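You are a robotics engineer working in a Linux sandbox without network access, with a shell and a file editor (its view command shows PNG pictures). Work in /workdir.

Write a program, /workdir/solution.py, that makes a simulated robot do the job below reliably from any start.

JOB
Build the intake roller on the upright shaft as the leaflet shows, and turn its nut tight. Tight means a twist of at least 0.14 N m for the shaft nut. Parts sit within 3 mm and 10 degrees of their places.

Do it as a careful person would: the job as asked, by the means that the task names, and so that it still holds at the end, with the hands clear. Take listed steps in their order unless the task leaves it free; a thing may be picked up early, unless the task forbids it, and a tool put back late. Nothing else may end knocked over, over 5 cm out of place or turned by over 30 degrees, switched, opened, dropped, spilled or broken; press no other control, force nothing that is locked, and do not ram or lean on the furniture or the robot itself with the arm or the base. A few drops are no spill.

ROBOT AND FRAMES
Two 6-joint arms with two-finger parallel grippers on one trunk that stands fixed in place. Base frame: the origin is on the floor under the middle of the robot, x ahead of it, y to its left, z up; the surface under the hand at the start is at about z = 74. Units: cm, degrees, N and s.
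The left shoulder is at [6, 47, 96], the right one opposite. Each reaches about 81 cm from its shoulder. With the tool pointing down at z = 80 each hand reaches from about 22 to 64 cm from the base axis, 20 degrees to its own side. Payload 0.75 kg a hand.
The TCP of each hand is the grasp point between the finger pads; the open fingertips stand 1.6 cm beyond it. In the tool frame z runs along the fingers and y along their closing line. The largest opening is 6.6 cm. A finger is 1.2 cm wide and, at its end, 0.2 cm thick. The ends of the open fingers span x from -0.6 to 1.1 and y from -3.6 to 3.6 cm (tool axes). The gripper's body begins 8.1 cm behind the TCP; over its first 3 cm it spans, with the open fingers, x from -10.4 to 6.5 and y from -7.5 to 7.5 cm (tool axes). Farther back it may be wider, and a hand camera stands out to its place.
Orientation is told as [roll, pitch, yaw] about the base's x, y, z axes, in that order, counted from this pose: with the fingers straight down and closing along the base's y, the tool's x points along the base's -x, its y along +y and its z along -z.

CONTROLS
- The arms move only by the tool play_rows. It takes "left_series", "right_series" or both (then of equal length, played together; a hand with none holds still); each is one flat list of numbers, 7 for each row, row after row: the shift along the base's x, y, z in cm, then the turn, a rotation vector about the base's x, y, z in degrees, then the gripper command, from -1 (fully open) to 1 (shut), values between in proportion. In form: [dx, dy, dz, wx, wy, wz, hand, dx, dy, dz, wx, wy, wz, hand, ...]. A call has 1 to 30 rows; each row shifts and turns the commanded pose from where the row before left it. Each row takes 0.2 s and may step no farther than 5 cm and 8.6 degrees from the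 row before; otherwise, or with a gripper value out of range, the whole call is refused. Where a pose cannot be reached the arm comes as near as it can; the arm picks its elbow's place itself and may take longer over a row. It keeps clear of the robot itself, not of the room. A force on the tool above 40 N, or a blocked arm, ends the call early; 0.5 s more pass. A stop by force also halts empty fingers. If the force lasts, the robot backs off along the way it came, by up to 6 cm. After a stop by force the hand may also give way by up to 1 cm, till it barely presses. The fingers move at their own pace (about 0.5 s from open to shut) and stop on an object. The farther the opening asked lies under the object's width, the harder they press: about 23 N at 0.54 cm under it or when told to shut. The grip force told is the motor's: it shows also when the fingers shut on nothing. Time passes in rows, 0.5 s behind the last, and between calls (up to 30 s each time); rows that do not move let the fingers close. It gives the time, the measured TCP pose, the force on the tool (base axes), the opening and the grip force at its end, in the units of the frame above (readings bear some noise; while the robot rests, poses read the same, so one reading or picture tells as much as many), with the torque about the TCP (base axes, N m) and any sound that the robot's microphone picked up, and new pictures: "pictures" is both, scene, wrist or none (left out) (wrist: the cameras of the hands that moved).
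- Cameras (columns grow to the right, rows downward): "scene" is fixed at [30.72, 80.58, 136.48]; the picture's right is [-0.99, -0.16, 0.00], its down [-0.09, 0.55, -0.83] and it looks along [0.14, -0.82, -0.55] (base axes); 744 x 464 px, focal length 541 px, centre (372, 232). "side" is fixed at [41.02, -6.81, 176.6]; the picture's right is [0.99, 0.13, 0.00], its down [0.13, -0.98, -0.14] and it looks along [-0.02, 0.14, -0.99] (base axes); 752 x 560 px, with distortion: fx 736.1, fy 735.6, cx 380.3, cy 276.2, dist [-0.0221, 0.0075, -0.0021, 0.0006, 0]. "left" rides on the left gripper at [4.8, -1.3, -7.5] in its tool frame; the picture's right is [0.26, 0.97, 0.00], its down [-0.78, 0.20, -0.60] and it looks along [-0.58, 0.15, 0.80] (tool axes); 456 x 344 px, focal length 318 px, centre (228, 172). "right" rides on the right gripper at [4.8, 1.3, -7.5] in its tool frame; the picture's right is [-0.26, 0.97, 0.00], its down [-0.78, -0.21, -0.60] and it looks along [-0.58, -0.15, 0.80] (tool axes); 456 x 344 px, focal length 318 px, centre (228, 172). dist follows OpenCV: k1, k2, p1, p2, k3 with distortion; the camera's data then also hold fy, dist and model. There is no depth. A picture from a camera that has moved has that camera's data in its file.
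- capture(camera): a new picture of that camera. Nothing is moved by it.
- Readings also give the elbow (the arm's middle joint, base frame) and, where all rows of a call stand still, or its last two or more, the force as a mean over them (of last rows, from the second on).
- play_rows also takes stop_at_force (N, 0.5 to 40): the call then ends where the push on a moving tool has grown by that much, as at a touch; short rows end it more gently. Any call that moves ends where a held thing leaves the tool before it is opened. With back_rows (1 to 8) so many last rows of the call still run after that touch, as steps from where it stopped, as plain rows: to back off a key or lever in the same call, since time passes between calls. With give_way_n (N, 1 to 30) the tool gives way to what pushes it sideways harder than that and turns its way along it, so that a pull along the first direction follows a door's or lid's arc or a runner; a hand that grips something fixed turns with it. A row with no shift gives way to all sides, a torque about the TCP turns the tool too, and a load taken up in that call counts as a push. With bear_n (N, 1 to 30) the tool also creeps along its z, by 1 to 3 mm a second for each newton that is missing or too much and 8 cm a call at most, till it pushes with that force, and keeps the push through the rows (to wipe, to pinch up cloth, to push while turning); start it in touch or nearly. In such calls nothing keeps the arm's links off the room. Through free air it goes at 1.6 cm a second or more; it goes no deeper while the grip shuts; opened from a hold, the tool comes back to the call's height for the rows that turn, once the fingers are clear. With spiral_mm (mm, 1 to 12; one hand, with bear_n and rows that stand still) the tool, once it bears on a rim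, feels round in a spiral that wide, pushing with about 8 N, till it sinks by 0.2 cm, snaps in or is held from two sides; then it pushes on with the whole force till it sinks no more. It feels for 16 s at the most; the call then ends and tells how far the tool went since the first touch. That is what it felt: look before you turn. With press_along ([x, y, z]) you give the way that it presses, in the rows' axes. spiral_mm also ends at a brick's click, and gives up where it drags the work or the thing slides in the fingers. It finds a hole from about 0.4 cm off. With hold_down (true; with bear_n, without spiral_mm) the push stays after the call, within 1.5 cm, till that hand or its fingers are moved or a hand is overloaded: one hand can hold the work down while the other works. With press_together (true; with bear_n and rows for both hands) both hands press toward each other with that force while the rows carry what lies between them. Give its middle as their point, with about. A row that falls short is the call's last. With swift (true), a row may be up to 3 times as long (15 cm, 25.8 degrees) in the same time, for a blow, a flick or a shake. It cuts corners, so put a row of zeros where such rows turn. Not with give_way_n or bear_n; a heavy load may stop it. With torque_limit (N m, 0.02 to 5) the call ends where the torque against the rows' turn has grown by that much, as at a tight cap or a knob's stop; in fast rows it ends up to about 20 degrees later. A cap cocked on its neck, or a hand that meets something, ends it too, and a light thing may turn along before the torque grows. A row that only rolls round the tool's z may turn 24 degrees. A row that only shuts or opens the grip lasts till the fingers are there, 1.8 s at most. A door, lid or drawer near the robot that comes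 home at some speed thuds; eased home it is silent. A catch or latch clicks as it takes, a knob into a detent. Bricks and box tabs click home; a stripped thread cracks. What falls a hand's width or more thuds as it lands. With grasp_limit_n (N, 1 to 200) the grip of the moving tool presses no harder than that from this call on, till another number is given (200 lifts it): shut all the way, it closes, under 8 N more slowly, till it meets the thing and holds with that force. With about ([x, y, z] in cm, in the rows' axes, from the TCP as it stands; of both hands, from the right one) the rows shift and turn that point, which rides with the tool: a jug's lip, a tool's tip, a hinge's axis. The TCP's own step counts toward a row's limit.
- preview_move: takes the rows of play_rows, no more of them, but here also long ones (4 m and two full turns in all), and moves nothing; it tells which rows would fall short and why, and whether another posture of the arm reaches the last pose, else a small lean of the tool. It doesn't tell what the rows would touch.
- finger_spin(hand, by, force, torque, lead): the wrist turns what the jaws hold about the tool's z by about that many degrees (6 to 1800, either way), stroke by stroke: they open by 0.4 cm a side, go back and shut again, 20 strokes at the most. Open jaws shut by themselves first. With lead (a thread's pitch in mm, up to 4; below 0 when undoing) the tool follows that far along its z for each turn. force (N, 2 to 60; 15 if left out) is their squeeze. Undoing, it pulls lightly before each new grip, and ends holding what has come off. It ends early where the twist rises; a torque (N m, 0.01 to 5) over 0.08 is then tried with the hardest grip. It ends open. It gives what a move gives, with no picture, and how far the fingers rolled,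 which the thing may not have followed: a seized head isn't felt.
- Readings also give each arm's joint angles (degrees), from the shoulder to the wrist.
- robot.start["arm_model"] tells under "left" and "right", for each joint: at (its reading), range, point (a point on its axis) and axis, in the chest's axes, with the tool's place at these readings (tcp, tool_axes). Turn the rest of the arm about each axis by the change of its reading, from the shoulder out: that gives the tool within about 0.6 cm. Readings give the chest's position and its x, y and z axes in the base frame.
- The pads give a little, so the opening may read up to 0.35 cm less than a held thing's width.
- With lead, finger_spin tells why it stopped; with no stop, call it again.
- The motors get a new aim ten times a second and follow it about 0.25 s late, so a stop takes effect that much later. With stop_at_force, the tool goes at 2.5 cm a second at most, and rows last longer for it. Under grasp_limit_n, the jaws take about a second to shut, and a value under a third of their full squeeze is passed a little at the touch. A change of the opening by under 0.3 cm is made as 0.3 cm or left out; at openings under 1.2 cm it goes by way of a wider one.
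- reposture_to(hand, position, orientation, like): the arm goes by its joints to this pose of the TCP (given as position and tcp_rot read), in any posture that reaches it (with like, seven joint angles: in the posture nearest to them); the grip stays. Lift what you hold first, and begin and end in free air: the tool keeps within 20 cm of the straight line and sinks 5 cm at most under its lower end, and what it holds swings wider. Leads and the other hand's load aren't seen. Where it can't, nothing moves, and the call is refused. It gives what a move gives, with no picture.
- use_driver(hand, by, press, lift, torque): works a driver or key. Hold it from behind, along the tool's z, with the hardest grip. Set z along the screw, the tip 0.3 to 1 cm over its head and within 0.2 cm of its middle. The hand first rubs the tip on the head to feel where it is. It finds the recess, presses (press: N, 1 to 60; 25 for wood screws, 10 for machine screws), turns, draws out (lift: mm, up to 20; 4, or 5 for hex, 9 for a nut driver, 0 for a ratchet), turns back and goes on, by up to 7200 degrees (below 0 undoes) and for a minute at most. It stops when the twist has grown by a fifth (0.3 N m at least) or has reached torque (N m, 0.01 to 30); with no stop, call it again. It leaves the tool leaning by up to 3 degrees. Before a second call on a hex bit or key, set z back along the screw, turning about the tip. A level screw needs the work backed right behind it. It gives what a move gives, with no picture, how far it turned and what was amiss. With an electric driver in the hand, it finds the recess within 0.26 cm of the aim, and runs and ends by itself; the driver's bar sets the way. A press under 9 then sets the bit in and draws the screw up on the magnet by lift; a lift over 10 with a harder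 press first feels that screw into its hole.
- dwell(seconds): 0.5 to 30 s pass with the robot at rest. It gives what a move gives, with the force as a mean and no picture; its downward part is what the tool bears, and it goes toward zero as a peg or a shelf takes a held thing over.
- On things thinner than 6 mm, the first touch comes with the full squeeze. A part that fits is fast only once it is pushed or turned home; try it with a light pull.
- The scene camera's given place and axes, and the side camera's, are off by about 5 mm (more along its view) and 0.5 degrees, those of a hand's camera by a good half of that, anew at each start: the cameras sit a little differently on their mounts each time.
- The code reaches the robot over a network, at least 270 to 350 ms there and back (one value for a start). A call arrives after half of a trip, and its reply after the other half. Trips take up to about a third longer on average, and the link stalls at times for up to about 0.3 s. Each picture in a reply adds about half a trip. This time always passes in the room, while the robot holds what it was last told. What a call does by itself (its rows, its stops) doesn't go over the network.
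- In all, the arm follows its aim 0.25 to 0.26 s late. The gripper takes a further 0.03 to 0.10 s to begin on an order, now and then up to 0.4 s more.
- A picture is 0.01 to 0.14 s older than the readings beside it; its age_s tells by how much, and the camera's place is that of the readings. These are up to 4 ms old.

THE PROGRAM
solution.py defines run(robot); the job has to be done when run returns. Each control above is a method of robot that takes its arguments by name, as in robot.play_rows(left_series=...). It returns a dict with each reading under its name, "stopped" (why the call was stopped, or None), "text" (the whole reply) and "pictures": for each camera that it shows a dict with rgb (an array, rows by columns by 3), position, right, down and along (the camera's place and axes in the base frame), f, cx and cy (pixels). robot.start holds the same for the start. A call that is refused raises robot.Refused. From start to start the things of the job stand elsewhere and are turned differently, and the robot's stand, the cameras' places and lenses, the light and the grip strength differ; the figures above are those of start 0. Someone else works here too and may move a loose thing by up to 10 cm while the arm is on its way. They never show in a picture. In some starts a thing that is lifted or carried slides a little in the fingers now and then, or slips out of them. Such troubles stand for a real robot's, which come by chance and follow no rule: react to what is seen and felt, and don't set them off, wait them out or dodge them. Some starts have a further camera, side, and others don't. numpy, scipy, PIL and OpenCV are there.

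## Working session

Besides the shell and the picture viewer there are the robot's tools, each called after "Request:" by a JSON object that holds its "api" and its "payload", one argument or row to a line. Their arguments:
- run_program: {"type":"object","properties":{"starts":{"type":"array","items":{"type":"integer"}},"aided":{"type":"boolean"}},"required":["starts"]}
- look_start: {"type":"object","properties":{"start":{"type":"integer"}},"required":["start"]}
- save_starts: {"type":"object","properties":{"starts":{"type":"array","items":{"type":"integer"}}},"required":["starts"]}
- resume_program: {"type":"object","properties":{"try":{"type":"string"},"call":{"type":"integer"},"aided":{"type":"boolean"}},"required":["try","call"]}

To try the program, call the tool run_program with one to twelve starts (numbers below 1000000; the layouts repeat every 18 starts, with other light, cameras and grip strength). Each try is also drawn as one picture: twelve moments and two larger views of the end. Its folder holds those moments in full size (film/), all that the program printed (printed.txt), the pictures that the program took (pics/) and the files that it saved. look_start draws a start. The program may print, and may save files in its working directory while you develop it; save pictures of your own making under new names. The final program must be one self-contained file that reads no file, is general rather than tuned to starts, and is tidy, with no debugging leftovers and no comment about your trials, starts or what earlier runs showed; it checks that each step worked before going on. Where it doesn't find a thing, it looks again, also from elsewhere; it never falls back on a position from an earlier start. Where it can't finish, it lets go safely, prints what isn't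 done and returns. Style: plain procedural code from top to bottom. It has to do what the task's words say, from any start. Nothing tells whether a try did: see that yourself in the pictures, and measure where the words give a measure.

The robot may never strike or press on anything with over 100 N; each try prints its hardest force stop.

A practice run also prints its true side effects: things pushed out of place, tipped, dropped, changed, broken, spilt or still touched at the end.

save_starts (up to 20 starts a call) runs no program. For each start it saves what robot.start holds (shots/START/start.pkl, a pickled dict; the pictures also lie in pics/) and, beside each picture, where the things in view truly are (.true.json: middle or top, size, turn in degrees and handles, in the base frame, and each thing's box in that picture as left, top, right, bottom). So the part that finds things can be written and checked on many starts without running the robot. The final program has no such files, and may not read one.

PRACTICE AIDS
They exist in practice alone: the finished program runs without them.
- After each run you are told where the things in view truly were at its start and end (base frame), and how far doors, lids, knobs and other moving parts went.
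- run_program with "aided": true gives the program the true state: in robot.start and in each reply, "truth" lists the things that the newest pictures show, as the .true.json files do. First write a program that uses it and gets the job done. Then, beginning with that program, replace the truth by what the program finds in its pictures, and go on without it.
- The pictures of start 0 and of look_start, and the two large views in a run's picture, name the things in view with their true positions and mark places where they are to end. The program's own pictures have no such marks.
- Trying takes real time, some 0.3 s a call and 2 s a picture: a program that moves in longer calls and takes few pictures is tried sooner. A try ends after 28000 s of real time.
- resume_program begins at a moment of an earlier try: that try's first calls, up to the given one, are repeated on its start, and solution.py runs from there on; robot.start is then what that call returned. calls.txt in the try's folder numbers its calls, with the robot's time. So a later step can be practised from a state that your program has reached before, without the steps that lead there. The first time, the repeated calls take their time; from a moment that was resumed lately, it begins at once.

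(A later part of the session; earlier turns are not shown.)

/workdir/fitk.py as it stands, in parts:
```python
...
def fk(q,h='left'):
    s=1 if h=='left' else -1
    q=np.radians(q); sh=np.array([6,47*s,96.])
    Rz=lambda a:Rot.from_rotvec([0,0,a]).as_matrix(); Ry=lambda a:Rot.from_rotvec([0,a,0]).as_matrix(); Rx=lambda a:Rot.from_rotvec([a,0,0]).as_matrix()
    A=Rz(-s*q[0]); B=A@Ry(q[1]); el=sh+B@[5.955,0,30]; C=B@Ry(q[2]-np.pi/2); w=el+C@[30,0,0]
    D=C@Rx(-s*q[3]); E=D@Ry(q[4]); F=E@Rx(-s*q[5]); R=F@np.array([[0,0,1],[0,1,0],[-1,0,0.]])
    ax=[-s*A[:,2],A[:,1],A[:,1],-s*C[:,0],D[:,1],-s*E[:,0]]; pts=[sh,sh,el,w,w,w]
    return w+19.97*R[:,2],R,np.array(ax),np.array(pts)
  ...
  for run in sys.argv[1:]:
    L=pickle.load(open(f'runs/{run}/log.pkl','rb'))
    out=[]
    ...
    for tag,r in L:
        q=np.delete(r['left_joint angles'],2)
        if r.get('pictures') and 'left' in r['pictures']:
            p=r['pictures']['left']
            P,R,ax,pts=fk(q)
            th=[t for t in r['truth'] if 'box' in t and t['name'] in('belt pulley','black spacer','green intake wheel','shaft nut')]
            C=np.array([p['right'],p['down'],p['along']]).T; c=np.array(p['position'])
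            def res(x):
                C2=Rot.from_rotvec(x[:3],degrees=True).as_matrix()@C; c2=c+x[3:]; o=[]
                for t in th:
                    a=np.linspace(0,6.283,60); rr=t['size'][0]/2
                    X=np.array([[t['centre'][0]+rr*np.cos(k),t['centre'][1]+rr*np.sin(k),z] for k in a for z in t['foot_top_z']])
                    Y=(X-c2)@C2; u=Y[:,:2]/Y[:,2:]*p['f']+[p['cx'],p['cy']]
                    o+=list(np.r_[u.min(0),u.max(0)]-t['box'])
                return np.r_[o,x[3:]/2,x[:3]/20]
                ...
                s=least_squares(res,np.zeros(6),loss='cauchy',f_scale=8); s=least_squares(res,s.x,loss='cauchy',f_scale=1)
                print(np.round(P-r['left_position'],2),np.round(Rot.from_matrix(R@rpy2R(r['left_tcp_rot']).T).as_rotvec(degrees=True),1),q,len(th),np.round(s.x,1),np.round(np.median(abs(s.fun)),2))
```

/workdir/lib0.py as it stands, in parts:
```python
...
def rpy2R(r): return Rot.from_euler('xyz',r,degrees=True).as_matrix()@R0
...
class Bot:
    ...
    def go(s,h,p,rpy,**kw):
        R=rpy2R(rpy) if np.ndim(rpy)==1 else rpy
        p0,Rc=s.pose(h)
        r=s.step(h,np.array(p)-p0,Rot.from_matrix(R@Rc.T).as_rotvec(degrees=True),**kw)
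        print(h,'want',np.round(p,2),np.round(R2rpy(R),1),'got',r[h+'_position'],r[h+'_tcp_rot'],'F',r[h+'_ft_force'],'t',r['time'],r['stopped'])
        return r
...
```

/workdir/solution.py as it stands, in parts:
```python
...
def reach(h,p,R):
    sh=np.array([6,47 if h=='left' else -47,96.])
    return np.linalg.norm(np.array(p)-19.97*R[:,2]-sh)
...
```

View /workdir/v/a.jpg

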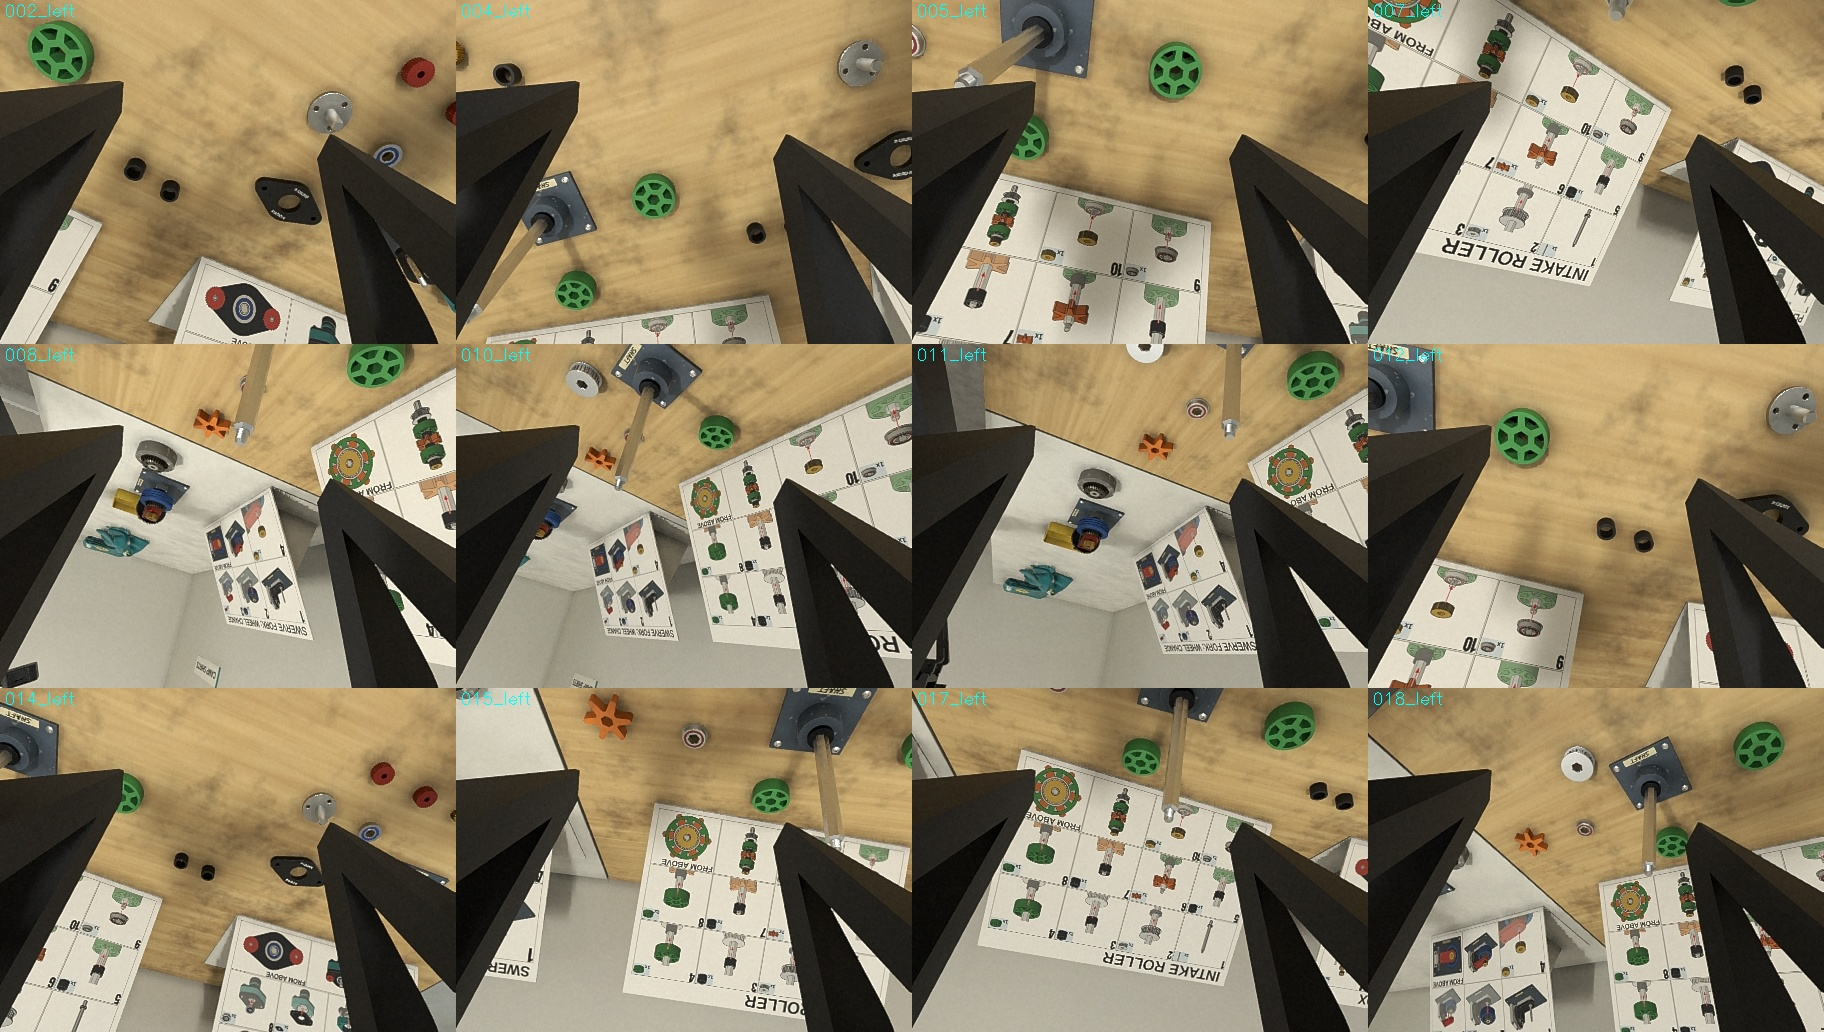

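```bash
cd /workdir; cat > ba.py <<'E'
import pickle,numpy as np,sys,cv2
from scipy.spatial.transform import Rotation as Rot
from scipy.optimize import least_squares
from scipy.sparse import lil_matrix
from lib0 import *
from fitk import fk
run=sys.argv[1]; H=sys.argv[2] if len(sys.argv)>2 else 'left'
L=pickle.load(open(f'runs/{run}/log.pkl','rb'))
V=[]
for tag,r in L:
    if r.get('pictures') and H in r['pictures']:
        p=r['pictures'][H]
        V.append(dict(rgb=p['rgb'],C=np.array([p['right'],p['down'],p['along']]).T,c=np.array(p['position']),q=np.delete(r[H+'_joint angles'],2),P=np.array(r[H+'_position']),R=rpy2R(r[H+'_tcp_rot']),F=r[H+'_ft_force'],M=r[H+'_moment']))
f=317.7;K=np.array([[f,0,227.5],[0,f,171.5],[0,0,1]])
med=np.percentile([v['rgb'].max(2) for v in V],80,axis=0); mask=cv2.erode((med>100).astype(np.uint8),np.ones((9,9)))
sift=cv2.SIFT_create(contrastThreshold=0.012,enable_precise_upscale=True)
for v in V:
    k,d=sift.detectAndCompute(cv2.cvtColor(v['rgb'],cv2.COLOR_RGB2GRAY),mask)
    v['k']=np.array([x.pt for x in k]); v['d']=np.sqrt(d/d.sum(1,keepdims=True))
    v['n']=(v['k']-[227.5,171.5])/f
bf=cv2.BFMatcher()
M=[]
for i,a in enumerate(V):
    for j in range(i):
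        b=V[j]
        if np.linalg.norm(a['c']-b['c'])<2.5: continue
        m=[(x.queryIdx,x.trainIdx) for x,y in bf.knnMatch(a['d'],b['d'],k=2) if x.distance<.75*y.distance]
        if len(m)<15: continue
        m=np.array(m)
        E,inl=cv2.findEssentialMat(a['k'][m[:,0]],b['k'][m[:,1]],K,cv2.RANSAC,.999,.8)
        if inl is None or inl.sum()<14: continue
        m=m[inl.ravel()>0]; m=m[np.random.permutation(len(m))[:60]]
        M+= [(i,j,*a['n'][x],*b['n'][y]) for x,y in m]
M=np.array(M); print(len(V),len(M))
# anchors: green wheels by blob centroid
truth={}
for tag,r in L:
    for t in r.get('truth',[]): truth[(t['name'],tuple(t.get('centre',[0])))]=t
A=[]
for i,v in enumerate(V):
    im=v['rgb'].astype(float)
    for nm,mk in(('green intake wheel',im[...,1]>1.15*im[...,0]+5),('black spacer',im.max(2)<80)):
        cs,_=cv2.findContours(mk.astype(np.uint8),cv2.RETR_EXTERNAL,cv2.CHAIN_APPROX_NONE)
        for k,t in truth.items():
            if k[0]!=nm: continue
            a=np.linspace(0,6.283,40); rr=t['size'][0]/2
            X=np.array([[t['centre'][0]+rr*np.cos(k),t['centre'][1]+rr*np.sin(k),z] for k in a for z in t['foot_top_z']])
            Y=(X-v['c'])@v['C']; u=(Y[:,:2]/Y[:,2:]*f+[227.5,171.5]).astype(np.float32)
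            if Y[:,2].min()<3: continue
            mo=cv2.moments(cv2.convexHull(u)); ce=np.array([mo['m10'],mo['m01']])/mo['m00']
            Yc=(np.array([*t['centre'][:2],np.mean(t['foot_top_z'])])-v['c'])@v['C']; uc=Yc[:2]/Yc[2]*f+[227.5,171.5]
            for c in cs:
                m2=cv2.moments(cv2.convexHull(c))
                if .8<m2['m00']/mo['m00']<1.2 and c.min()>0 and c[:,0,0].max()<455 and c[:,0,1].max()<343:
                    c2=np.array([m2['m10'],m2['m01']])/m2['m00']
                    if np.linalg.norm(c2-ce)<28: A.append((i,*t['centre'][:2],np.mean(t['foot_top_z']),*((c2-ce+uc-[227.5,171.5])/f)))
A=np.array(A); print(len(A))
C0=np.array([v['C'] for v in V]); c0=np.array([v['c'] for v in V])
I=M[:,0].astype(int);J=M[:,1].astype(int);a=np.c_[M[:,2:4],np.ones(len(M))];b=np.c_[M[:,4:6],np.ones(len(M))];AI=A[:,0].astype(int)
def vis(C,c):
    ra=np.einsum('nij,nj->ni',C[I],a); rb=np.einsum('nij,nj->ni',C[J],b); t=c[I]-c[J]
    na=np.cross(t,ra); nb=np.cross(t,rb); e=(na*rb).sum(1)
    la=np.einsum('nji,nj->ni',C[J],na)[:,:2]; lb=np.einsum('nji,nj->ni',C[I],nb)[:,:2]
    e=e/np.sqrt((la**2).sum(1)+(lb**2).sum(1))*f
    Y=np.einsum('nji,nj->ni',C[AI],A[:,1:4]-c[AI])
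    return e,((Y[:,:2]/Y[:,2:]-A[:,4:])*f).ravel()
def res(x):
    x=x.reshape(-1,6); C=Rot.from_rotvec(x[:,:3],degrees=True).as_matrix()@C0
    e,g=vis(C,c0+x[:,3:]); return np.r_[e,g,(x/[5,5,5,2,2,2]).ravel()*.3]
S=lil_matrix((len(M)+2*len(A)+6*len(V),6*len(V)))
for k in range(6):
    S[np.arange(len(M)),6*I+k]=1;S[np.arange(len(M)),6*J+k]=1;S[len(M)+np.arange(2*len(A)),6*np.repeat(AI,2)+k]=1
S[len(M)+2*len(A)+np.arange(6*len(V)),np.arange(6*len(V))]=1
from scipy.optimize._numdiff import approx_derivative,group_columns
S=S.tocsr();G=group_columns(S)
x=np.zeros(6*len(V))
for sc in(20,10,5,3,2,1,1,.6,.6,.6,.5,.5,.5,.5,.5):
    r=res(x);Jm=approx_derivative(res,x,sparsity=(S,G),method='2-point',abs_step=1e-5); w=1/(1+(r/sc)**2); w[-6*len(V):]=1
    Hs=(Jm.T@Jm.multiply(w[:,None])).toarray(); x=x-np.linalg.solve(Hs,Jm.T@(w*r))
r=res(x); print(np.median(abs(r[:len(M)])),np.median(abs(r[len(M):len(M)+2*len(A)])))
x=x.reshape(-1,6); sd=np.sqrt(np.diag(np.linalg.inv(Hs))).reshape(-1,6)*.4
for v,y,s in zip(V,x,sd):
    v['Ct']=Rot.from_rotvec(y[:3],degrees=True).as_matrix()@v['C']; v['ct']=v['c']+y[3:]; v['sd']=s
    if len(sys.argv)>3: print(v['q'],np.round(y,2),np.round(s.max(),2))
pickle.dump(V,open(f'runs/{run}/ba_{H}.pkl','wb'))
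E
time python3 ba.py 004_start0 left 1| awk 'NR<24 || NR>44'; python3 ba.py 004_start18
```

```text
50 28965
78
0.14587238473781813 0.09865985503338587
[ 2.38e+01  0.00e+00  1.07e+02 -1.00e-01  7.30e+01  3.76e+01] [-2.26  1.96  1.87  0.29  0.26  0.01] 0.09
[32.   7.8 91.9  0.7 93.6 -1.6] [-1.77  2.3   1.57  0.14  0.21 -0.01] 0.08
[39.  26.4 65.7 -0.5 88.5 33.3] [-1.59  2.53  1.24  0.33  0.36  0.04] 0.08
[ 58.5  35.1  54.6 -32.7  82.7  77.5] [-1.03  2.19  1.84  0.49  0.53 -0.57] 0.09
[ 28.4  11.5  95.2  32.2  56.9 -65.7] [-2.21  2.1   1.21  0.14 -0.08 -0.04] 0.08
[ 16.5  -2.9 106.   24.3  62.2 -61.1] [-2.59  1.65  1.23  0.13 -0.14 -0.1 ] 0.09
[ 36.8   3.7  93.6  19.9  64.8 -51.1] [-1.79  2.33  1.06 -0.03 -0.04 -0.19] 0.08
[29.1 15.8 84.2  1.4 85.7 24.7] [-2.01  2.2   1.54  0.28  0.32  0.01] 0.09
[ 44.8 -18.7 112.1  -6.9  81.1  50.6] [-1.51  2.57  1.43  0.14  0.28 -0.05] 0.08
[ 71.1  35.5  49.1 -22.3  81.1  57.9] [-0.27  2.85  1.39  0.59  0.37 -0.24] 0.09
[ 70.7  20.7  76.2 -32.   72.7  73.5] [-0.48  2.61  2.04  0.57  0.52 -0.3 ] 0.09
[55.1 -1.6 93.7 -0.3 73.7  6.8] [-0.92  2.76  1.21  0.12  0.18 -0.13] 0.09
[ 69.2 -17.1 113.8 -29.5  73.8  74.1] [-0.53  2.67  2.    0.3   0.43 -0.26] 0.08
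[ 45.1  23.1  66.7  14.1  68.5 -31.7] [-1.38  2.63  0.8   0.15  0.15 -0.13] 0.09
[ 42.7 -12.9 119.6   0.5  72.2 -12.9] [-1.4   2.53  1.87  0.03  0.05 -0.12] 0.09
[58.8 26.4 62.9 -2.1 70.   5. ] [-0.83  3.29  0.96  0.56  0.46  0.12] 0.09
[ 48.9  12.7  81.1 -11.8  64.3  27.4] [-1.34  2.63  1.54  0.34  0.28 -0.21] 0.09
[47.3 11.6 89.4  0.8 80.7 67. ] [-1.43  2.45  1.53  0.34  0.29  0.06] 0.08
[ 68.7  32.3  58.7 -16.7  78.8  62. ] [-0.35  2.98  1.61  0.57  0.32 -0.01] 0.09
[61.2 11.8 86.8 -5.5 75.8 42.4] [-0.57  2.79  1.69  0.28  0.24 -0.07] 0.08
[ 56.9   4.3 118.2 -14.2  52.8  67.7] [-0.62  2.23  2.81  0.4   0.32 -0.19] 0.08
[ 54.9   7.1 126.4 -20.3  41.7  80.7] [-0.41  1.77  3.2   0.49  0.37 -0.25] 0.1
[ 37.7  -1.6 132.5   0.6  46.   -4.5] [-1.19  2.2   2.91  0.16  0.04 -0.11] 0.09
[44.4 26.2 72.8  0.  71.  -0.3] [-1.43  2.67  1.53  0.32  0.25 -0.1 ] 0.09
[44.4 28.  71.6  0.3 71.6 -0.6] [-1.34  2.59  1.64  0.26  0.21 -0.13] 0.09
[44.2 26.3 72.5  0.  71.2 -0.2] [-1.4   2.59  1.57  0.28  0.24 -0.14] 0.1
[44.5 26.5 72.   0.2 71.6 -0.4] [-1.35  2.65  1.56  0.29  0.22 -0.09] 0.09
[44.2 27.9 71.8  0.  71.6 -0.2] [-1.4   2.58  1.61  0.29  0.25 -0.15] 0.09
[44.2 27.3 71.6  0.  71.7 -0.3] [-1.43  2.54  1.56  0.25  0.24 -0.16] 0.09
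50 24117
87
0.18255485046842593 0.14833823350538655
real	0m28.975s
user	0m32.995s
sys	0m0.414s
```

```bash
cd /workdir; cat > fitk2.py <<'E'
import pickle,numpy as np,sys
from scipy.spatial.transform import Rotation as Rot
from lib0 import *
from fitk import fk
np.set_printoptions(precision=2,suppress=True,linewidth=200)
def grav(q,H):
    P,R,ax,pts=fk(q,H)
    el,w=pts[2],pts[3]; sh=pts[0]
    ms=[(0.8,sh*.3+el*.7,1),(0.7,el*.4+w*.6,2),(0.9,w+R@np.array([-1.0,0,9]),5)]
    t=np.zeros(6)
    for m,x,last in ms:
        for j in range(last+1): t[j]+=ax[j]@np.cross(x-pts[j],[0,0,-9.81*m])/100
    return t
for run in sys.argv[1:]:
    H='left'
    V=pickle.load(open(f'runs/{run}/ba_{H}.pkl','rb'))
    print(np.abs([fk(v['q'])[0]-v['P'] for v in V]).max(0), np.abs([Rot.from_matrix(fk(v['q'])[1]@v['R'].T).as_rotvec(degrees=True) for v in V]).max(0))
    for model in ('off','off+grav','off+grav+back','off+grav+sin','off+grav+base'):
        A=[];y=[]
        for n,v in enumerate(V):
            P,R,ax,pts=fk(v['q'])
            J=np.array([np.r_[a,np.radians(1)*np.cross(a,v['c']-p)] for a,p in zip(ax,pts)]).T
            Mt=np.zeros((6,6));Mt[:3,:3]=v['R'];Mt[3:,3:]=v['R']
            cols=[J,Mt]
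            if 'grav' in model: cols.append(J[:,1:]*grav(v['q'],H)[1:])
            if 'back' in model:
                F=np.array(v['F']);Mo=np.array(v['M']); tau=np.array([a@(np.cross(P-p,F)/100+Mo) for a,p in zip(ax,pts)])
                cols.append(J*np.sign(tau))
            if 'sin' in model: cols+= [J*np.sin(np.radians(v['q'])),J*np.cos(np.radians(v['q']))]
            if 'base' in model: cols+=[np.array([np.r_[a,np.radians(1)*np.cross(a,v['c']-pts[0])] for a in np.eye(3)[:2]]).T,np.eye(6)[:,3:]]
            A.append(np.hstack(cols)); y.append(np.r_[Rot.from_matrix(v['Ct']@v['C'].T).as_rotvec(degrees=True),v['ct']-v['c']])
        W=np.tile([1,1,1,3,3,3],len(V))
        A=np.vstack(A);y=np.concatenate(y); n=A.shape[1]
        x=np.linalg.lstsq(np.vstack([A*W[:,None],np.eye(n)*.05]),np.r_[y*W,np.zeros(n)],rcond=None)[0]
        r=(y-A@x).reshape(-1,6)
        print(run,model,'rms',r.std(0),'max',abs(r).max(0),'\n   ',x[:6],x[6:12],x[12:])
E
python3 fitk2.py 004_start0 004_start18
```

```text
[0.05 0.06 0.1 ] [0.15 0.14 0.16]
004_start0 off rms [0.1  0.14 0.08 0.09 0.07 0.09] max [0.31 0.38 0.22 0.19 0.24 0.3 ] 
    [-1.18  0.05 -0.21  2.65  1.15 -2.17] [ 0.24 -0.06 -2.18 -0.19 -0.07  0.33] []
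004_start0 off+grav rms [0.1  0.15 0.07 0.09 0.07 0.09] max [0.29 0.4  0.22 0.18 0.23 0.31] 
    [-1.17  0.09 -0.31  2.66  1.14 -2.23] [ 0.24 -0.08 -2.24 -0.2  -0.07  0.33] [-0.01  0.03  0.09  0.12 -0.4 ]
004_start0 off+grav+back rms [0.1  0.15 0.08 0.09 0.07 0.08] max [0.27 0.44 0.25 0.18 0.22 0.23] 
    [-1.17  0.11 -0.36  2.64  1.11 -2.14] [ 0.25 -0.07 -2.16 -0.2  -0.06  0.32] [-0.    0.04  0.06  0.1  -0.46  0.02 -0.05  0.    0.02  0.01 -0.01]
004_start0 off+grav+sin rms [0.08 0.13 0.1  0.08 0.07 0.09] max [0.22 0.39 0.29 0.17 0.23 0.31] 
    [-1.61  0.92 -0.98  2.8   1.59 -1.95] [ 0.23 -0.05 -2.02 -0.21 -0.05  0.27] [-0.18  0.18  0.33  0.01 -0.07  0.37  1.15  0.22  0.4  -0.57  0.11  0.27  0.08 -0.01 -0.14 -0.2  -0.09]
004_start0 off+grav+base rms [0.05 0.13 0.06 0.05 0.05 0.09] max [0.19 0.37 0.15 0.22 0.17 0.29] 
    [-0.79 -0.08 -0.13  2.72  1.27 -0.82] [ 0.08  0.06 -1.17 -0.14 -0.07  0.25] [ 0.02 -0.03 -0.24 -0.25  0.11 -0.11 -0.1   0.3   0.25 -0.21]
[0.07 0.05 0.07] [0.14 0.13 0.17]
004_start18 off rms [0.15 0.34 0.2  0.16 0.2  0.23] max [0.86 1.5  1.27 0.7  1.23 1.18] 
    [-1.08  0.19 -0.34  2.62  1.26  2.11] [ 0.09 -0.02  1.32  0.12  0.2   0.07] []
004_start18 off+grav rms [0.16 0.34 0.2  0.16 0.2  0.23] max [0.86 1.5  1.28 0.71 1.23 1.17] 
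    [-1.08  0.25 -0.67  2.61  1.27  2.  ] [ 0.1  -0.04  1.2   0.1   0.19  0.04] [-0.01  0.1   0.06 -0.27  0.76]
004_start18 off+grav+back rms [0.16 0.34 0.2  0.16 0.2  0.23] max [0.9  1.51 1.22 0.72 1.24 1.16] 
    [-1.08  0.27 -0.71  2.63  1.25  2.06] [ 0.09 -0.03  1.27  0.11  0.2   0.03] [-0.01  0.11 -0.01 -0.32  0.81  0.03 -0.02  0.    0.01 -0.02  0.05]
004_start18 off+grav+sin rms [0.16 0.34 0.2  0.16 0.2  0.22] max [0.94 1.51 1.21 0.72 1.23 1.14] 
    [-1.68 -1.06 -1.06  2.52  1.59  2.01] [ 0.07 -0.    1.24  0.11  0.2   0.03] [ 0.03  0.26  0.32 -0.43  1.17  0.44  0.02 -0.28  0.33 -0.36  0.08  0.44  1.11 -0.16  0.11 -0.03  0.01]
004_start18 off+grav+base rms [0.17 0.34 0.2  0.15 0.2  0.23] max [0.88 1.47 1.27 0.69 1.25 1.18] 
    [-1.   -0.19 -0.51  2.65  1.42  1.62] [ 0.1   0.05  0.76  0.09  0.15 -0.11] [ 0.01  0.06 -0.29 -0.59  0.96  0.14  0.07  0.11  0.   -0.27]
```

```bash
cd /workdir; mkdir -p src
cat > src/a_kin.py <<'E'
"""Build the intake roller on the upright hex shaft and turn its nut tight.

Units are cm, degrees and N. A pose is a 4 x 4 matrix in the base frame. The joints read some degrees
off, so both arms are first calibrated with their own cameras; from then on every pose is a true one.
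"""
import cv2
import numpy as np
from scipy.optimize import least_squares
from scipy.spatial.transform import Rotation

UP = np.array([0.0, 0.0, 1.0])
TOOL_DOWN = np.diag([-1.0, 1.0, -1.0])
OPEN, SHUT = -1.0, 1.0
FULL_OPENING = 6.6


class Trouble(Exception):
    """A step that cannot be carried out."""


# ---------------------------------------------------------------- poses and kinematics

def turn(vector):
    return Rotation.from_rotvec(vector, degrees=True).as_matrix()


def turn_of(matrix):
    return Rotation.from_matrix(matrix).as_rotvec(degrees=True)


def pose(place, axes=np.eye(3)):
    result = np.eye(4)
    result[:3, :3], result[:3, 3] = axes, place
    return result


def shifted(frame, shift):
    return pose(frame[:3, 3] + shift, frame[:3, :3])


def carry(frame, points):
    return np.asarray(points) @ frame[:3, :3].T + frame[:3, 3]


def wrap(angle, period=360.0):
    return (angle + period / 2) % period - period / 2


def about(axis, angle):
    """The turn by an angle about the x, y or z axis (0, 1, 2)."""
    c, s = np.cos(np.radians(angle)), np.sin(np.radians(angle))
    i, j = (axis + 1) % 3, (axis + 2) % 3
    result = np.eye(3)
    result[i, i], result[i, j], result[j, i], result[j, j] = c, -s, s, c
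    return result


def leaning(heading, lean):
    """Tool axes with a level closing line and the fingers leaning towards the heading."""
    return about(2, heading) @ about(1, -lean) @ TOOL_DOWN


def make_arm(start, side):
    model = start["arm_model"][side]
    points = np.array(model["point"]) + start["chest position"]
    tcp = np.array(model["tcp"]) + start["chest position"]
    shoulder, elbow, wrist = points[1], points[3], points[5]
    arm = {"side": side, "sign": np.sign(shoulder[1]), "shoulder": shoulder,
           "links": [np.linalg.norm(b - a) for a, b in ((shoulder, elbow), (elbow, wrist), (wrist, tcp))],
           "offsets": np.zeros(6), "mount": np.eye(4), "slack": np.zeros(6), "grip": OPEN}
    take_reading(arm, start)
    arm["aim"] = arm["read"]
    arm["camera"] = np.linalg.inv(arm["read"]) @ camera_pose(start["pictures"][side])
    return arm


def forward(arm, joints):
    """The tool pose and the elbow for: heading, shoulder, elbow, forearm roll, wrist, tool roll."""
    upper, fore, hand = arm["links"]
    axes = about(2, joints[0]) @ about(1, joints[1])
    elbow = arm["shoulder"] + upper * axes[:, 2]
    axes = axes @ about(1, joints[2])
    wrist = elbow + fore * axes[:, 2]
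    axes = axes @ about(2, joints[3]) @ about(1, joints[4]) @ about(2, joints[5])
    return pose(wrist + hand * axes[:, 2], axes), elbow


def inverse(arm, tool):
    """The joints for a tool pose, elbow up; the elbow's bend is 0 where the pose is out of reach."""
    upper, fore, hand = arm["links"]
    x, y, z = tool[:3, 3] - hand * tool[:3, 2] - arm["shoulder"]
    bend = np.arccos(np.clip((x * x + y * y + z * z - upper ** 2 - fore ** 2) / (2 * upper * fore), -1, 1))
    shoulder = np.arctan2(np.hypot(x, y), z) - np.arctan2(fore * np.sin(bend), upper + fore * np.cos(bend))
    joints = np.degrees([np.arctan2(y, x), shoulder, bend])
    m = (about(2, joints[0]) @ about(1, joints[1] + joints[2])).T @ tool[:3, :3]
    wrist = [np.arctan2(m[1, 2], m[0, 2]), np.arccos(np.clip(m[2, 2], -1, 1)), np.arctan2(m[2, 1], -m[2, 0])]
    return np.r_[joints, np.degrees(wrist)]


def true_tool(arm):
    return forward(arm, inverse(arm, arm["read"]) + arm["offsets"])[0]


def camera_pose(picture):
    axes = np.array([picture["right"], picture["down"], picture["along"]]).T
    return pose(picture["position"], Rotation.from_matrix(axes).as_matrix())


E
cat > src/b_move.py <<'E'
# ---------------------------------------------------------------- moving

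def take_reading(arm, reply):
    side = arm["side"]
    axes = Rotation.from_euler("xyz", reply[side + "_tcp_rot"], degrees=True).as_matrix() @ TOOL_DOWN
    arm["read"] = pose(reply[side + "_position"], axes)
    arm["width"] = reply[side + "_width"]
    arm["force"] = np.array(reply.get(side + "_mean force", reply[side + "_ft_force"]))
    arm["moment"] = np.array(reply[side + "_moment"])


def play(robot, arm, aims, speed=4.0, rest=1, **options):
    """Lead the commanded pose through the aims. False if the robot stopped on the way."""
    rows, last = [], arm["aim"]
    for aim in aims:
        step = np.r_[aim[:3, 3] - last[:3, 3], turn_of(aim[:3, :3] @ last[:3, :3].T)]
        count = int(max(1, np.ceil(np.linalg.norm(step[:3]) / speed), np.ceil(np.linalg.norm(step[3:]) / 8)))
        rows += [np.r_[step / count, arm["grip"]]] * count
        last = aim
    rows += [np.r_[np.zeros(6), arm["grip"]]] * rest
    for first in range(0, len(rows), 30):
        series = {arm["side"] + "_series": np.concatenate(rows[first:first + 30]).tolist()}
        reply = robot.play_rows(**series, **options)
        take_reading(arm, reply)
        if reply["stopped"] or "out of reach" in reply["text"]:
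            arm["aim"] = arm["read"]
            return False
    arm["aim"] = last
    return True


def look(robot, arm):
    """A picture of the arm's camera, with the camera's true pose."""
    reply = robot.capture(camera=arm["side"])
    take_reading(arm, reply)
    picture = reply["pictures"][arm["side"]]
    view = {"rgb": picture["rgb"], "f": picture["f"], "centre": np.array([picture["cx"], picture["cy"]]) - 0.5,
            "side": arm["side"], "width": arm["width"],
            "joints": inverse(arm, camera_pose(picture) @ np.linalg.inv(arm["camera"]))}
    place_view(arm, view)
    return view


def place_view(arm, view):
    view["tool"] = forward(arm, view["joints"] + arm["offsets"])[0]
    view["pose"] = view["tool"] @ arm["mount"] @ arm["camera"]


E
cat > src/dev.py <<'E'
import pickle as _pk, time as _tm
class Spy:
    """dev only: logs all calls"""
    def __init__(s, robot):
        s._r = robot; s.start = robot.start; s.log = [('start', {}, robot.start)]; s.Refused = robot.Refused
    def __getattr__(s, name):
        f = getattr(s._r, name)
        def g(**kw):
            r = f(**kw); s.log.append((name, kw, r)); return r
        return g
    def save(s):
        for _, _, r in s.log:
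            for p in (r.get('pictures') or {}).values():
                p['rgb'] = np.asarray(p['rgb'])
        _pk.dump(s.log, open('log.pkl', 'wb'))
_f = []
def say(*a):
    if not _f: _f.append(open('dbg.txt', 'w'))
    print(*a, file=_f[0], flush=True)
np.set_printoptions(precision=2, suppress=True, linewidth=200)
E
cat > src/t_survey.py <<'E'
SURVEY = [(22, 32, 104, 0, -18), (38, 34, 103, -15, -15), (34, 28, 100, 30, 22), (44, 22, 100, -20, 0), (46, 14, 100, -40, 32),
          (40, 22, 101, -110, -8), (42, 8, 100, -70, 10), (35, 13, 104, -30, -12), (30, 2, 101, 20, 5), (20, 8, 106, -15, -20)]
def run(robot):
    robot = Spy(robot)
    arms = [make_arm(robot.start, s) for s in ('left', 'right')]
    views = []
    def park(arm):
        play(robot, arm, [pose([22, 38 * arm['sign'], 106], leaning(0, 0))])
    park(arms[0]); park(arms[1])
    for arm in arms:
        for x, y, z, heading, lean in SURVEY:
            aim = pose([x, y * arm['sign'], z], leaning(heading * arm['sign'], lean))
            q0 = inverse(arm, arm['read'])
            ok = play(robot, arm, [aim])
            views.append(look(robot, arm))
            q = inverse(arm, aim)
            say(arm['side'], ok, q, 'moved', np.sign(q - q0), 'lag', q - views[-1]['joints'], arm['force'], arm['moment'])
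        park(arm)
    _pk.dump((arms, views), open('survey.pkl', 'wb'))
    robot.save()
E
cat src/a_kin.py src/b_move.py src/dev.py src/t_survey.py > solution.py; df -h . | tail -1; du -sh runs
```

```text
/dev/vda        252G  1.6G   80G   2% /
182M	runs
```

Request:
{"api": "run_program", "payload": {
  "starts": [0,5,7,9,12,34]
}}

```text
start 0: the program crashed; ended at 7 s after 4 calls; force stops 0; side effects: none; picture: runs/005_start0/film.png
truly, at the start (base frame, cm): belt pulley middle [39.5, 0.5, 74.8], turned -178.0 degrees; black spacer middle [29.9, 10.8, 74.8], turned 72.0 degrees; green intake wheel middle [47.5, 20.9, 75.0], turned 156.0 degrees; black spacer middle [56.9, 36.2, 74.8], turned -22.0 degrees; orange star wheel middle [48.3, -15.5, 74.7], turned -85.0 degrees; black spacer middle [56.2, 31.5, 74.8], turned 69.0 degrees; green intake wheel middle [58.0, 6.0, 75.0], turned 90.0 degrees; roller bearing middle [49.8, -5.3, 74.4], turned -108.0 degrees; shaft nut middle [26.1, 6.1, 74.7], turned 123.0 degrees; roller shaft middle [46.0, 8.0, 83.0], turned -90.0 degrees; worn wheel middle [43.0, -32.0, 75.7], turned -90.0 degrees; output carrier middle [39.5, 46.0, 75.8], turned -50.0 degrees; cover nut middle [32.0, 50.0, 74.8], turned -90.0 degrees; axle nut middle [47.0, -47.0, 82.4], turned -90.0 degrees
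truly, at the end (base frame, cm): belt pulley middle [39.5, 0.5, 74.8], turned -178.0 degrees; black spacer middle [29.9, 10.8, 74.8], turned 72.0 degrees; green intake wheel middle [47.5, 20.9, 75.0], turned 156.0 degrees; black spacer middle [56.9, 36.2, 74.8], turned -22.0 degrees; orange star wheel middle [48.3, -15.5, 74.7], turned -85.0 degrees; black spacer middle [56.2, 31.5, 74.8], turned 69.0 degrees; green intake wheel middle [58.0, 6.0, 75.0], turned 90.0 degrees; roller bearing middle [49.8, -5.3, 74.4], turned -108.0 degrees; shaft nut middle [26.1, 6.1, 74.7], turned 123.0 degrees; axle nut middle [47.0, -47.0, 82.4], turned -90.0 degrees; cover nut middle [32.0, 50.0, 74.8], turned -90.0 degrees; red fork leg middle [47.0, -49.2, 81.2], turned -89.0 degrees; output carrier middle [39.5, 46.0, 75.8], turned -50.0 degrees; worn wheel middle [43.0, -32.0, 75.7], turned -90.0 degrees; new wheel middle [47.0, -47.0, 78.9], turned -90.0 degrees; roller shaft middle [46.0, 8.0, 83.0], turned -90.0 degrees
Traceback (most recent call last):
  File "solution.py", line 191, in run
    views.append(look(robot, arm))
                 ~~~~^^^^^^^^^^^^
  File "solution.py", line 143, in look
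    take_reading(arm, reply)
    ~~~~~~~~~~~~^^^^^^^^^^^^
  File "solution.py", line 113, in take_reading
    axes = Rotation.from_euler("xyz", reply[side + "_tcp_rot"], degrees=True).as_matrix() @ TOOL_DOWN
                                      ~~~~~^^^^^^^^^^^^^^^^^^^
KeyError: 'left_tcp_rot'

start 5: the program crashed; ended at 7 s after 4 calls; force stops 0; side effects: none; picture: runs/005_start5/film.png
truly, at the start (base frame, cm): belt pulley middle [34.7, -15.1, 74.8], turned 34.0 degrees; black spacer middle [62.0, 24.0, 74.8], turned 152.0 degrees; green intake wheel middle [37.1, 5.5, 75.0], turned 51.0 degrees; black spacer middle [54.6, 25.9, 74.8], turned 93.0 degrees; orange star wheel middle [45.3, -16.9, 74.7], turned -166.0 degrees; black spacer middle [41.8, 17.3, 74.8], turned -156.0 degrees; green intake wheel middle [42.1, 24.7, 75.0], turned 78.0 degrees; roller bearing middle [45.5, 11.1, 74.4], turned -130.0 degrees; shaft nut middle [59.4, -12.2, 74.7], turned 159.0 degrees; roller shaft middle [51.0, 3.0, 83.0], turned -90.0 degrees
truly, at the end (base frame, cm): belt pulley middle [34.7, -15.1, 74.8], turned 34.0 degrees; black spacer middle [62.0, 24.0, 74.8], turned 152.0 degrees; green intake wheel middle [37.1, 5.5, 75.0], turned 51.0 degrees; black spacer middle [54.6, 25.9, 74.8], turned 93.0 degrees; orange star wheel middle [45.3, -16.9, 74.7], turned -166.0 degrees; black spacer middle [41.8, 17.3, 74.8], turned -156.0 degrees; green intake wheel middle [42.1, 24.7, 75.0], turned 78.0 degrees; roller bearing middle [45.5, 11.1, 74.4], turned -130.0 degrees; shaft nut middle [59.4, -12.2, 74.7], turned 159.0 degrees; cover nut middle [37.0, 45.0, 74.8], turned -90.0 degrees; output carrier middle [44.5, 41.0, 75.8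], turned -50.0 degrees; cover nut middle [37.5, 52.0, 74.8], turned -90.0 degrees; worn wheel middle [48.0, -37.0, 75.7], turned -90.0 degrees; axle nut middle [52.0, -52.0, 82.4], turned -90.0 degrees; red fork leg middle [52.0, -54.2, 81.2], turned -89.0 degrees; output bearing middle [45.0, 49.5, 74.5], turned -90.0 degrees
Traceback (most recent call last):
  File "solution.py", line 191, in run
    views.append(look(robot, arm))
                 ~~~~^^^^^^^^^^^^
  File "solution.py", line 143, in look
    take_reading(arm, reply)
    ~~~~~~~~~~~~^^^^^^^^^^^^
  File "solution.py", line 113, in take_reading
    axes = Rotation.from_euler("xyz", reply[side + "_tcp_rot"], degrees=True).as_matrix() @ TOOL_DOWN
                                      ~~~~~^^^^^^^^^^^^^^^^^^^
KeyError: 'left_tcp_rot'

start 7: the program crashed; ended at 7 s after 4 calls; force stops 0; side effects: none; picture: runs/005_start7/film.png
truly, at the start (base frame, cm): belt pulley middle [35.1, -12.4, 74.8], turned 164.0 degrees; black spacer middle [30.3, 18.4, 74.8], turned -104.0 degrees; green intake wheel middle [51.4, 17.9, 75.0], turned -147.0 degrees; black spacer middle [43.5, 2.8, 74.8], turned -49.0 degrees; orange star wheel middle [47.2, -14.8, 74.7], turned -149.0 degrees; black spacer middle [44.6, -2.0, 74.8], turned 138.0 degrees; green intake wheel middle [42.8, 10.6, 75.0], turned 83.0 degrees; roller bearing middle [27.0, 0.8, 74.4], turned -54.0 degrees; shaft nut middle [28.4, -10.2, 74.7], turned -175.0 degrees; roller shaft middle [36.0, -2.0, 83.0], turned -90.0 degrees; worn wheel middle [33.0, -42.0, 75.7], turned -90.0 degrees; output carrier middle [29.5, 36.0, 75.8], turned -50.0 degrees; gearbox cover middle [41.0, 39.5, 74.4], turned -95.0 degrees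; roller leaflet middle [68.5, -3.3, 87.3], turned -96.0 degrees; cover nut middle [22.0, 40.0, 74.8], turned -90.0 degrees; axle nut middle [37.0, -57.0, 82.4], turned -90.0 degrees
truly, at the end (base frame, cm): belt pulley middle [35.1, -12.4, 74.8], turned 164.0 degrees; black spacer middle [30.3, 18.4, 74.8], turned -104.0 degrees; green intake wheel middle [51.4, 17.9, 75.0], turned -147.0 degrees; black spacer middle [43.5, 2.8, 74.8], turned -49.0 degrees; orange star wheel middle [47.2, -14.8, 74.7], turned -149.0 degrees; black spacer middle [44.6, -2.0, 74.8], turned 138.0 degrees; green intake wheel middle [42.8, 10.6, 75.0], turned 83.0 degrees; roller bearing middle [27.0, 0.8, 74.4], turned -54.0 degrees; shaft nut middle [28.4, -10.2, 74.7], turned -175.0 degrees; cover nut middle [22.0, 40.0, 74.8], turned -90.0 degrees; output carrier middle [29.5, 36.0, 75.8], turned -50.0 degrees; cover nut middle [22.5, 47.0, 74.8], turned -90.0 degrees; worn wheel middle [33.0, -42.0, 75.7], turned -90.0 degrees; output bearing middle [30.0, 44.5, 74.5], turned -90.0 degrees; axle nut middle [37.0, -57.0, 82.4], turned -90.0 degrees; gearbox cover middle [41.0, 39.5, 74.4], turned -95.0 degrees
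Traceback (most recent call last):
  File "solution.py", line 191, in run
    views.append(look(robot, arm))
                 ~~~~^^^^^^^^^^^^
  File "solution.py", line 143, in look
    take_reading(arm, reply)
    ~~~~~~~~~~~~^^^^^^^^^^^^
  File "solution.py", line 113, in take_reading
    axes = Rotation.from_euler("xyz", reply[side + "_tcp_rot"], degrees=True).as_matrix() @ TOOL_DOWN
                                      ~~~~~^^^^^^^^^^^^^^^^^^^
KeyError: 'left_tcp_rot'

start 9: the program crashed; ended at 7 s after 4 calls; force stops 0; side effects: none; picture: runs/005_start9/film.png
truly, at the start (base frame, cm): belt pulley middle [27.3, -26.5, 74.8], turned 104.0 degrees; black spacer middle [53.8, -7.1, 74.8], turned -169.0 degrees; green intake wheel middle [51.7, -32.4, 75.0], turned -66.0 degrees; black spacer middle [45.3, -36.6, 74.8], turned -68.0 degrees; orange star wheel middle [59.7, -19.6, 74.7], turned -163.0 degrees; black spacer middle [35.9, -26.0, 74.8], turned 31.0 degrees; green intake wheel middle [53.5, 5.4, 75.0], turned 151.0 degrees; roller bearing middle [44.3, -12.7, 74.4], turned -48.0 degrees; shaft nut middle [33.7, -9.1, 74.7], turned 171.0 degrees; roller shaft middle [46.0, -22.0, 83.0], turned -90.0 degrees; output carrier middle [39.5, 16.0, 75.8], turned -50.0 degrees; cover nut middle [32.0, 20.0, 74.8], turned -90.0 degrees; cover nut middle [32.5, 27.0, 74.8], turned -90.0 degrees; worn wheel middle [43.0, -62.0, 75.7], turned -90.0 degrees; output bearing middle [40.0, 24.5, 74.5], turned -90.0 degrees; gearbox cover middle [51.0, 19.5, 74.4], turned -95.0 degrees
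truly, at the end (base frame, cm): belt pulley middle [27.3, -26.5, 74.8], turned 104.0 degrees; black spacer middle [53.8, -7.1, 74.8], turned -169.0 degrees; green intake wheel middle [51.7, -32.4, 75.0], turned -66.0 degrees; black spacer middle [45.3, -36.6, 74.8], turned -68.0 degrees; orange star wheel middle [59.7, -19.6, 74.7], turned -163.0 degrees; black spacer middle [35.9, -26.0, 74.8], turned 31.0 degrees; green intake wheel middle [53.5, 5.4, 75.0], turned 151.0 degrees; roller bearing middle [44.3, -12.7, 74.4], turned -48.0 degrees; shaft nut middle [33.7, -9.1, 74.7], turned 171.0 degrees; cover nut middle [32.5, 27.0, 74.8], turned -90.0 degrees; planet gear middle [33.0, 33.5, 74.5], turned -90.0 degrees; cover nut middle [32.0, 20.0, 74.8], turned -90.0 degrees; output bearing middle [40.0, 24.5, 74.5], turned -90.0 degrees; steering motor middle [47.0, 36.0, 79.6], turned -90.0 degrees; roller shaft middle [46.0, -22.0, 83.0], turned -90.0 degrees; output carrier middle [39.5, 16.0, 75.8], turned -50.0 degrees
Traceback (most recent call last):
  File "solution.py", line 191, in run
    views.append(look(robot, arm))
                 ~~~~^^^^^^^^^^^^
  File "solution.py", line 143, in look
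    take_reading(arm, reply)
    ~~~~~~~~~~~~^^^^^^^^^^^^
  File "solution.py", line 113, in take_reading
    axes = Rotation.from_euler("xyz", reply[side + "_tcp_rot"], degrees=True).as_matrix() @ TOOL_DOWN
                                      ~~~~~^^^^^^^^^^^^^^^^^^^
KeyError: 'left_tcp_rot'

start 12: the program crashed; ended at 7 s after 4 calls; force stops 0; side effects: none; picture: runs/005_start12/film.png
truly, at the start (base frame, cm): belt pulley middle [35.7, 1.3, 74.8], turned -31.0 degrees; black spacer middle [57.8, -14.0, 74.8], turned -94.0 degrees; green intake wheel middle [42.0, 29.5, 75.0], turned -66.0 degrees; black spacer middle [55.8, 20.8, 74.8], turned 97.0 degrees; orange star wheel middle [30.9, 11.8, 74.7], turned -75.0 degrees; black spacer middle [50.6, 18.9, 74.8], turned -70.0 degrees; green intake wheel middle [29.0, 34.6, 75.0], turned 164.0 degrees; roller bearing middle [43.5, 18.2, 74.4], turned 5.0 degrees; shaft nut middle [39.0, -12.4, 74.7], turned 5.0 degrees; roller shaft middle [46.0, 8.0, 83.0], turned -90.0 degrees; output carrier middle [39.5, 46.0, 75.8], turned -50.0 degrees; cover nut middle [32.0, 50.0, 74.8], turned -90.0 degrees; worn wheel middle [43.0, -32.0, 75.7], turned -90.0 degrees; output bearing middle [40.0, 54.5, 74.5], turned -90.0 degrees
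truly, at the end (base frame, cm): belt pulley middle [35.7, 1.3, 74.8], turned -31.0 degrees; black spacer middle [57.8, -14.0, 74.8], turned -94.0 degrees; green intake wheel middle [42.0, 29.5, 75.0], turned -66.0 degrees; black spacer middle [55.8, 20.8, 74.8], turned 97.0 degrees; orange star wheel middle [30.9, 11.8, 74.7], turned -75.0 degrees; black spacer middle [50.6, 18.9, 74.8], turned -70.0 degrees; green intake wheel middle [29.0, 34.6, 75.0], turned 164.0 degrees; roller bearing middle [43.5, 18.2, 74.4], turned 5.0 degrees; shaft nut middle [39.0, -12.4, 74.7], turned 5.0 degrees; axle nut middle [47.0, -47.0, 82.4], turned -90.0 degrees; cover nut middle [32.0, 50.0, 74.8], turned -90.0 degrees; red fork leg middle [47.0, -49.2, 81.2], turned -89.0 degrees; output carrier middle [39.5, 46.0, 75.8], turned -50.0 degrees; worn wheel middle [43.0, -32.0, 75.7], turned -90.0 degrees; new wheel middle [47.0, -47.0, 78.9], turned -90.0 degrees; cover nut middle [32.5, 57.0, 74.8], turned -90.0 degrees
Traceback (most recent call last):
  File "solution.py", line 191, in run
    views.append(look(robot, arm))
                 ~~~~^^^^^^^^^^^^
  File "solution.py", line 143, in look
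    take_reading(arm, reply)
    ~~~~~~~~~~~~^^^^^^^^^^^^
  File "solution.py", line 113, in take_reading
    axes = Rotation.from_euler("xyz", reply[side + "_tcp_rot"], degrees=True).as_matrix() @ TOOL_DOWN
                                      ~~~~~^^^^^^^^^^^^^^^^^^^
KeyError: 'left_tcp_rot'

start 34: the program crashed; ended at 7 s after 4 calls; force stops 0; side effects: none; picture: runs/005_start34/film.png
truly, at the start (base frame, cm): belt pulley middle [34.7, -9.1, 74.8], turned 83.0 degrees; black spacer middle [45.2, 20.0, 74.8], turned -106.0 degrees; green intake wheel middle [45.7, 9.0, 75.0], turned 177.0 degrees; black spacer middle [47.0, -17.9, 74.8], turned 173.0 degrees; orange star wheel middle [55.1, 5.5, 74.7], turned -96.0 degrees; black spacer middle [52.6, -32.5, 74.8], turned -44.0 degrees; green intake wheel middle [33.5, 9.0, 75.0], turned -48.0 degrees; roller bearing middle [65.3, -19.4, 74.4], turned -105.0 degrees; shaft nut middle [42.4, -2.7, 74.7], turned 26.0 degrees; roller shaft middle [51.0, -7.0, 83.0], turned -90.0 degrees; cover nut middle [37.0, 35.0, 74.8], turned -90.0 degrees; output carrier middle [44.5, 31.0, 75.8], turned -50.0 degrees
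truly, at the end (base frame, cm): belt pulley middle [34.7, -9.1, 74.8], turned 83.0 degrees; black spacer middle [45.2, 20.0, 74.8], turned -106.0 degrees; green intake wheel middle [45.7, 9.0, 75.0], turned 177.0 degrees; black spacer middle [47.0, -17.9, 74.8], turned 173.0 degrees; orange star wheel middle [55.1, 5.5, 74.7], turned -96.0 degrees; black spacer middle [52.6, -32.5, 74.8], turned -44.0 degrees; green intake wheel middle [33.5, 9.0, 75.0], turned -48.0 degrees; roller bearing middle [65.3, -19.4, 74.4], turned -105.0 degrees; shaft nut middle [42.4, -2.7, 74.7], turned 26.0 degrees; cover nut middle [37.0, 35.0, 74.8], turned -90.0 degrees; cover nut middle [37.5, 42.0, 74.8], turned -90.0 degrees; output carrier middle [44.5, 31.0, 75.8], turned -50.0 degrees; planet gear middle [38.0, 48.5, 74.5], turned -90.0 degrees; output bearing middle [45.0, 39.5, 74.5], turned -90.0 degrees; worn wheel middle [48.0, -47.0, 75.7], turned -90.0 degrees; steering motor middle [52.0, 51.0, 79.6], turned -90.0 degrees
Traceback (most recent call last):
  File "solution.py", line 191, in run
    views.append(look(robot, arm))
                 ~~~~^^^^^^^^^^^^
  File "solution.py", line 143, in look
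    take_reading(arm, reply)
    ~~~~~~~~~~~~^^^^^^^^^^^^
  File "solution.py", line 113, in take_reading
    axes = Rotation.from_euler("xyz", reply[side + "_tcp_rot"], degrees=True).as_matrix() @ TOOL_DOWN
                                      ~~~~~^^^^^^^^^^^^^^^^^^^
KeyError: 'left_tcp_rot'
```

```bash
cd /workdir; python3 - <<'E'
s=open('src/b_move.py').read()
s=s.replace('''    reply = robot.capture(camera=arm["side"])
''','''    reply = robot.play_rows(**{arm["side"] + "_series": [0.0] * 6 + [arm["grip"]]}, pictures="wrist")
''')
open('src/b_move.py','w').write(s)
E
cat src/a_kin.py src/b_move.py src/dev.py src/t_survey.py > solution.py; rm -rf runs/005*
```

```text
(no output)
```

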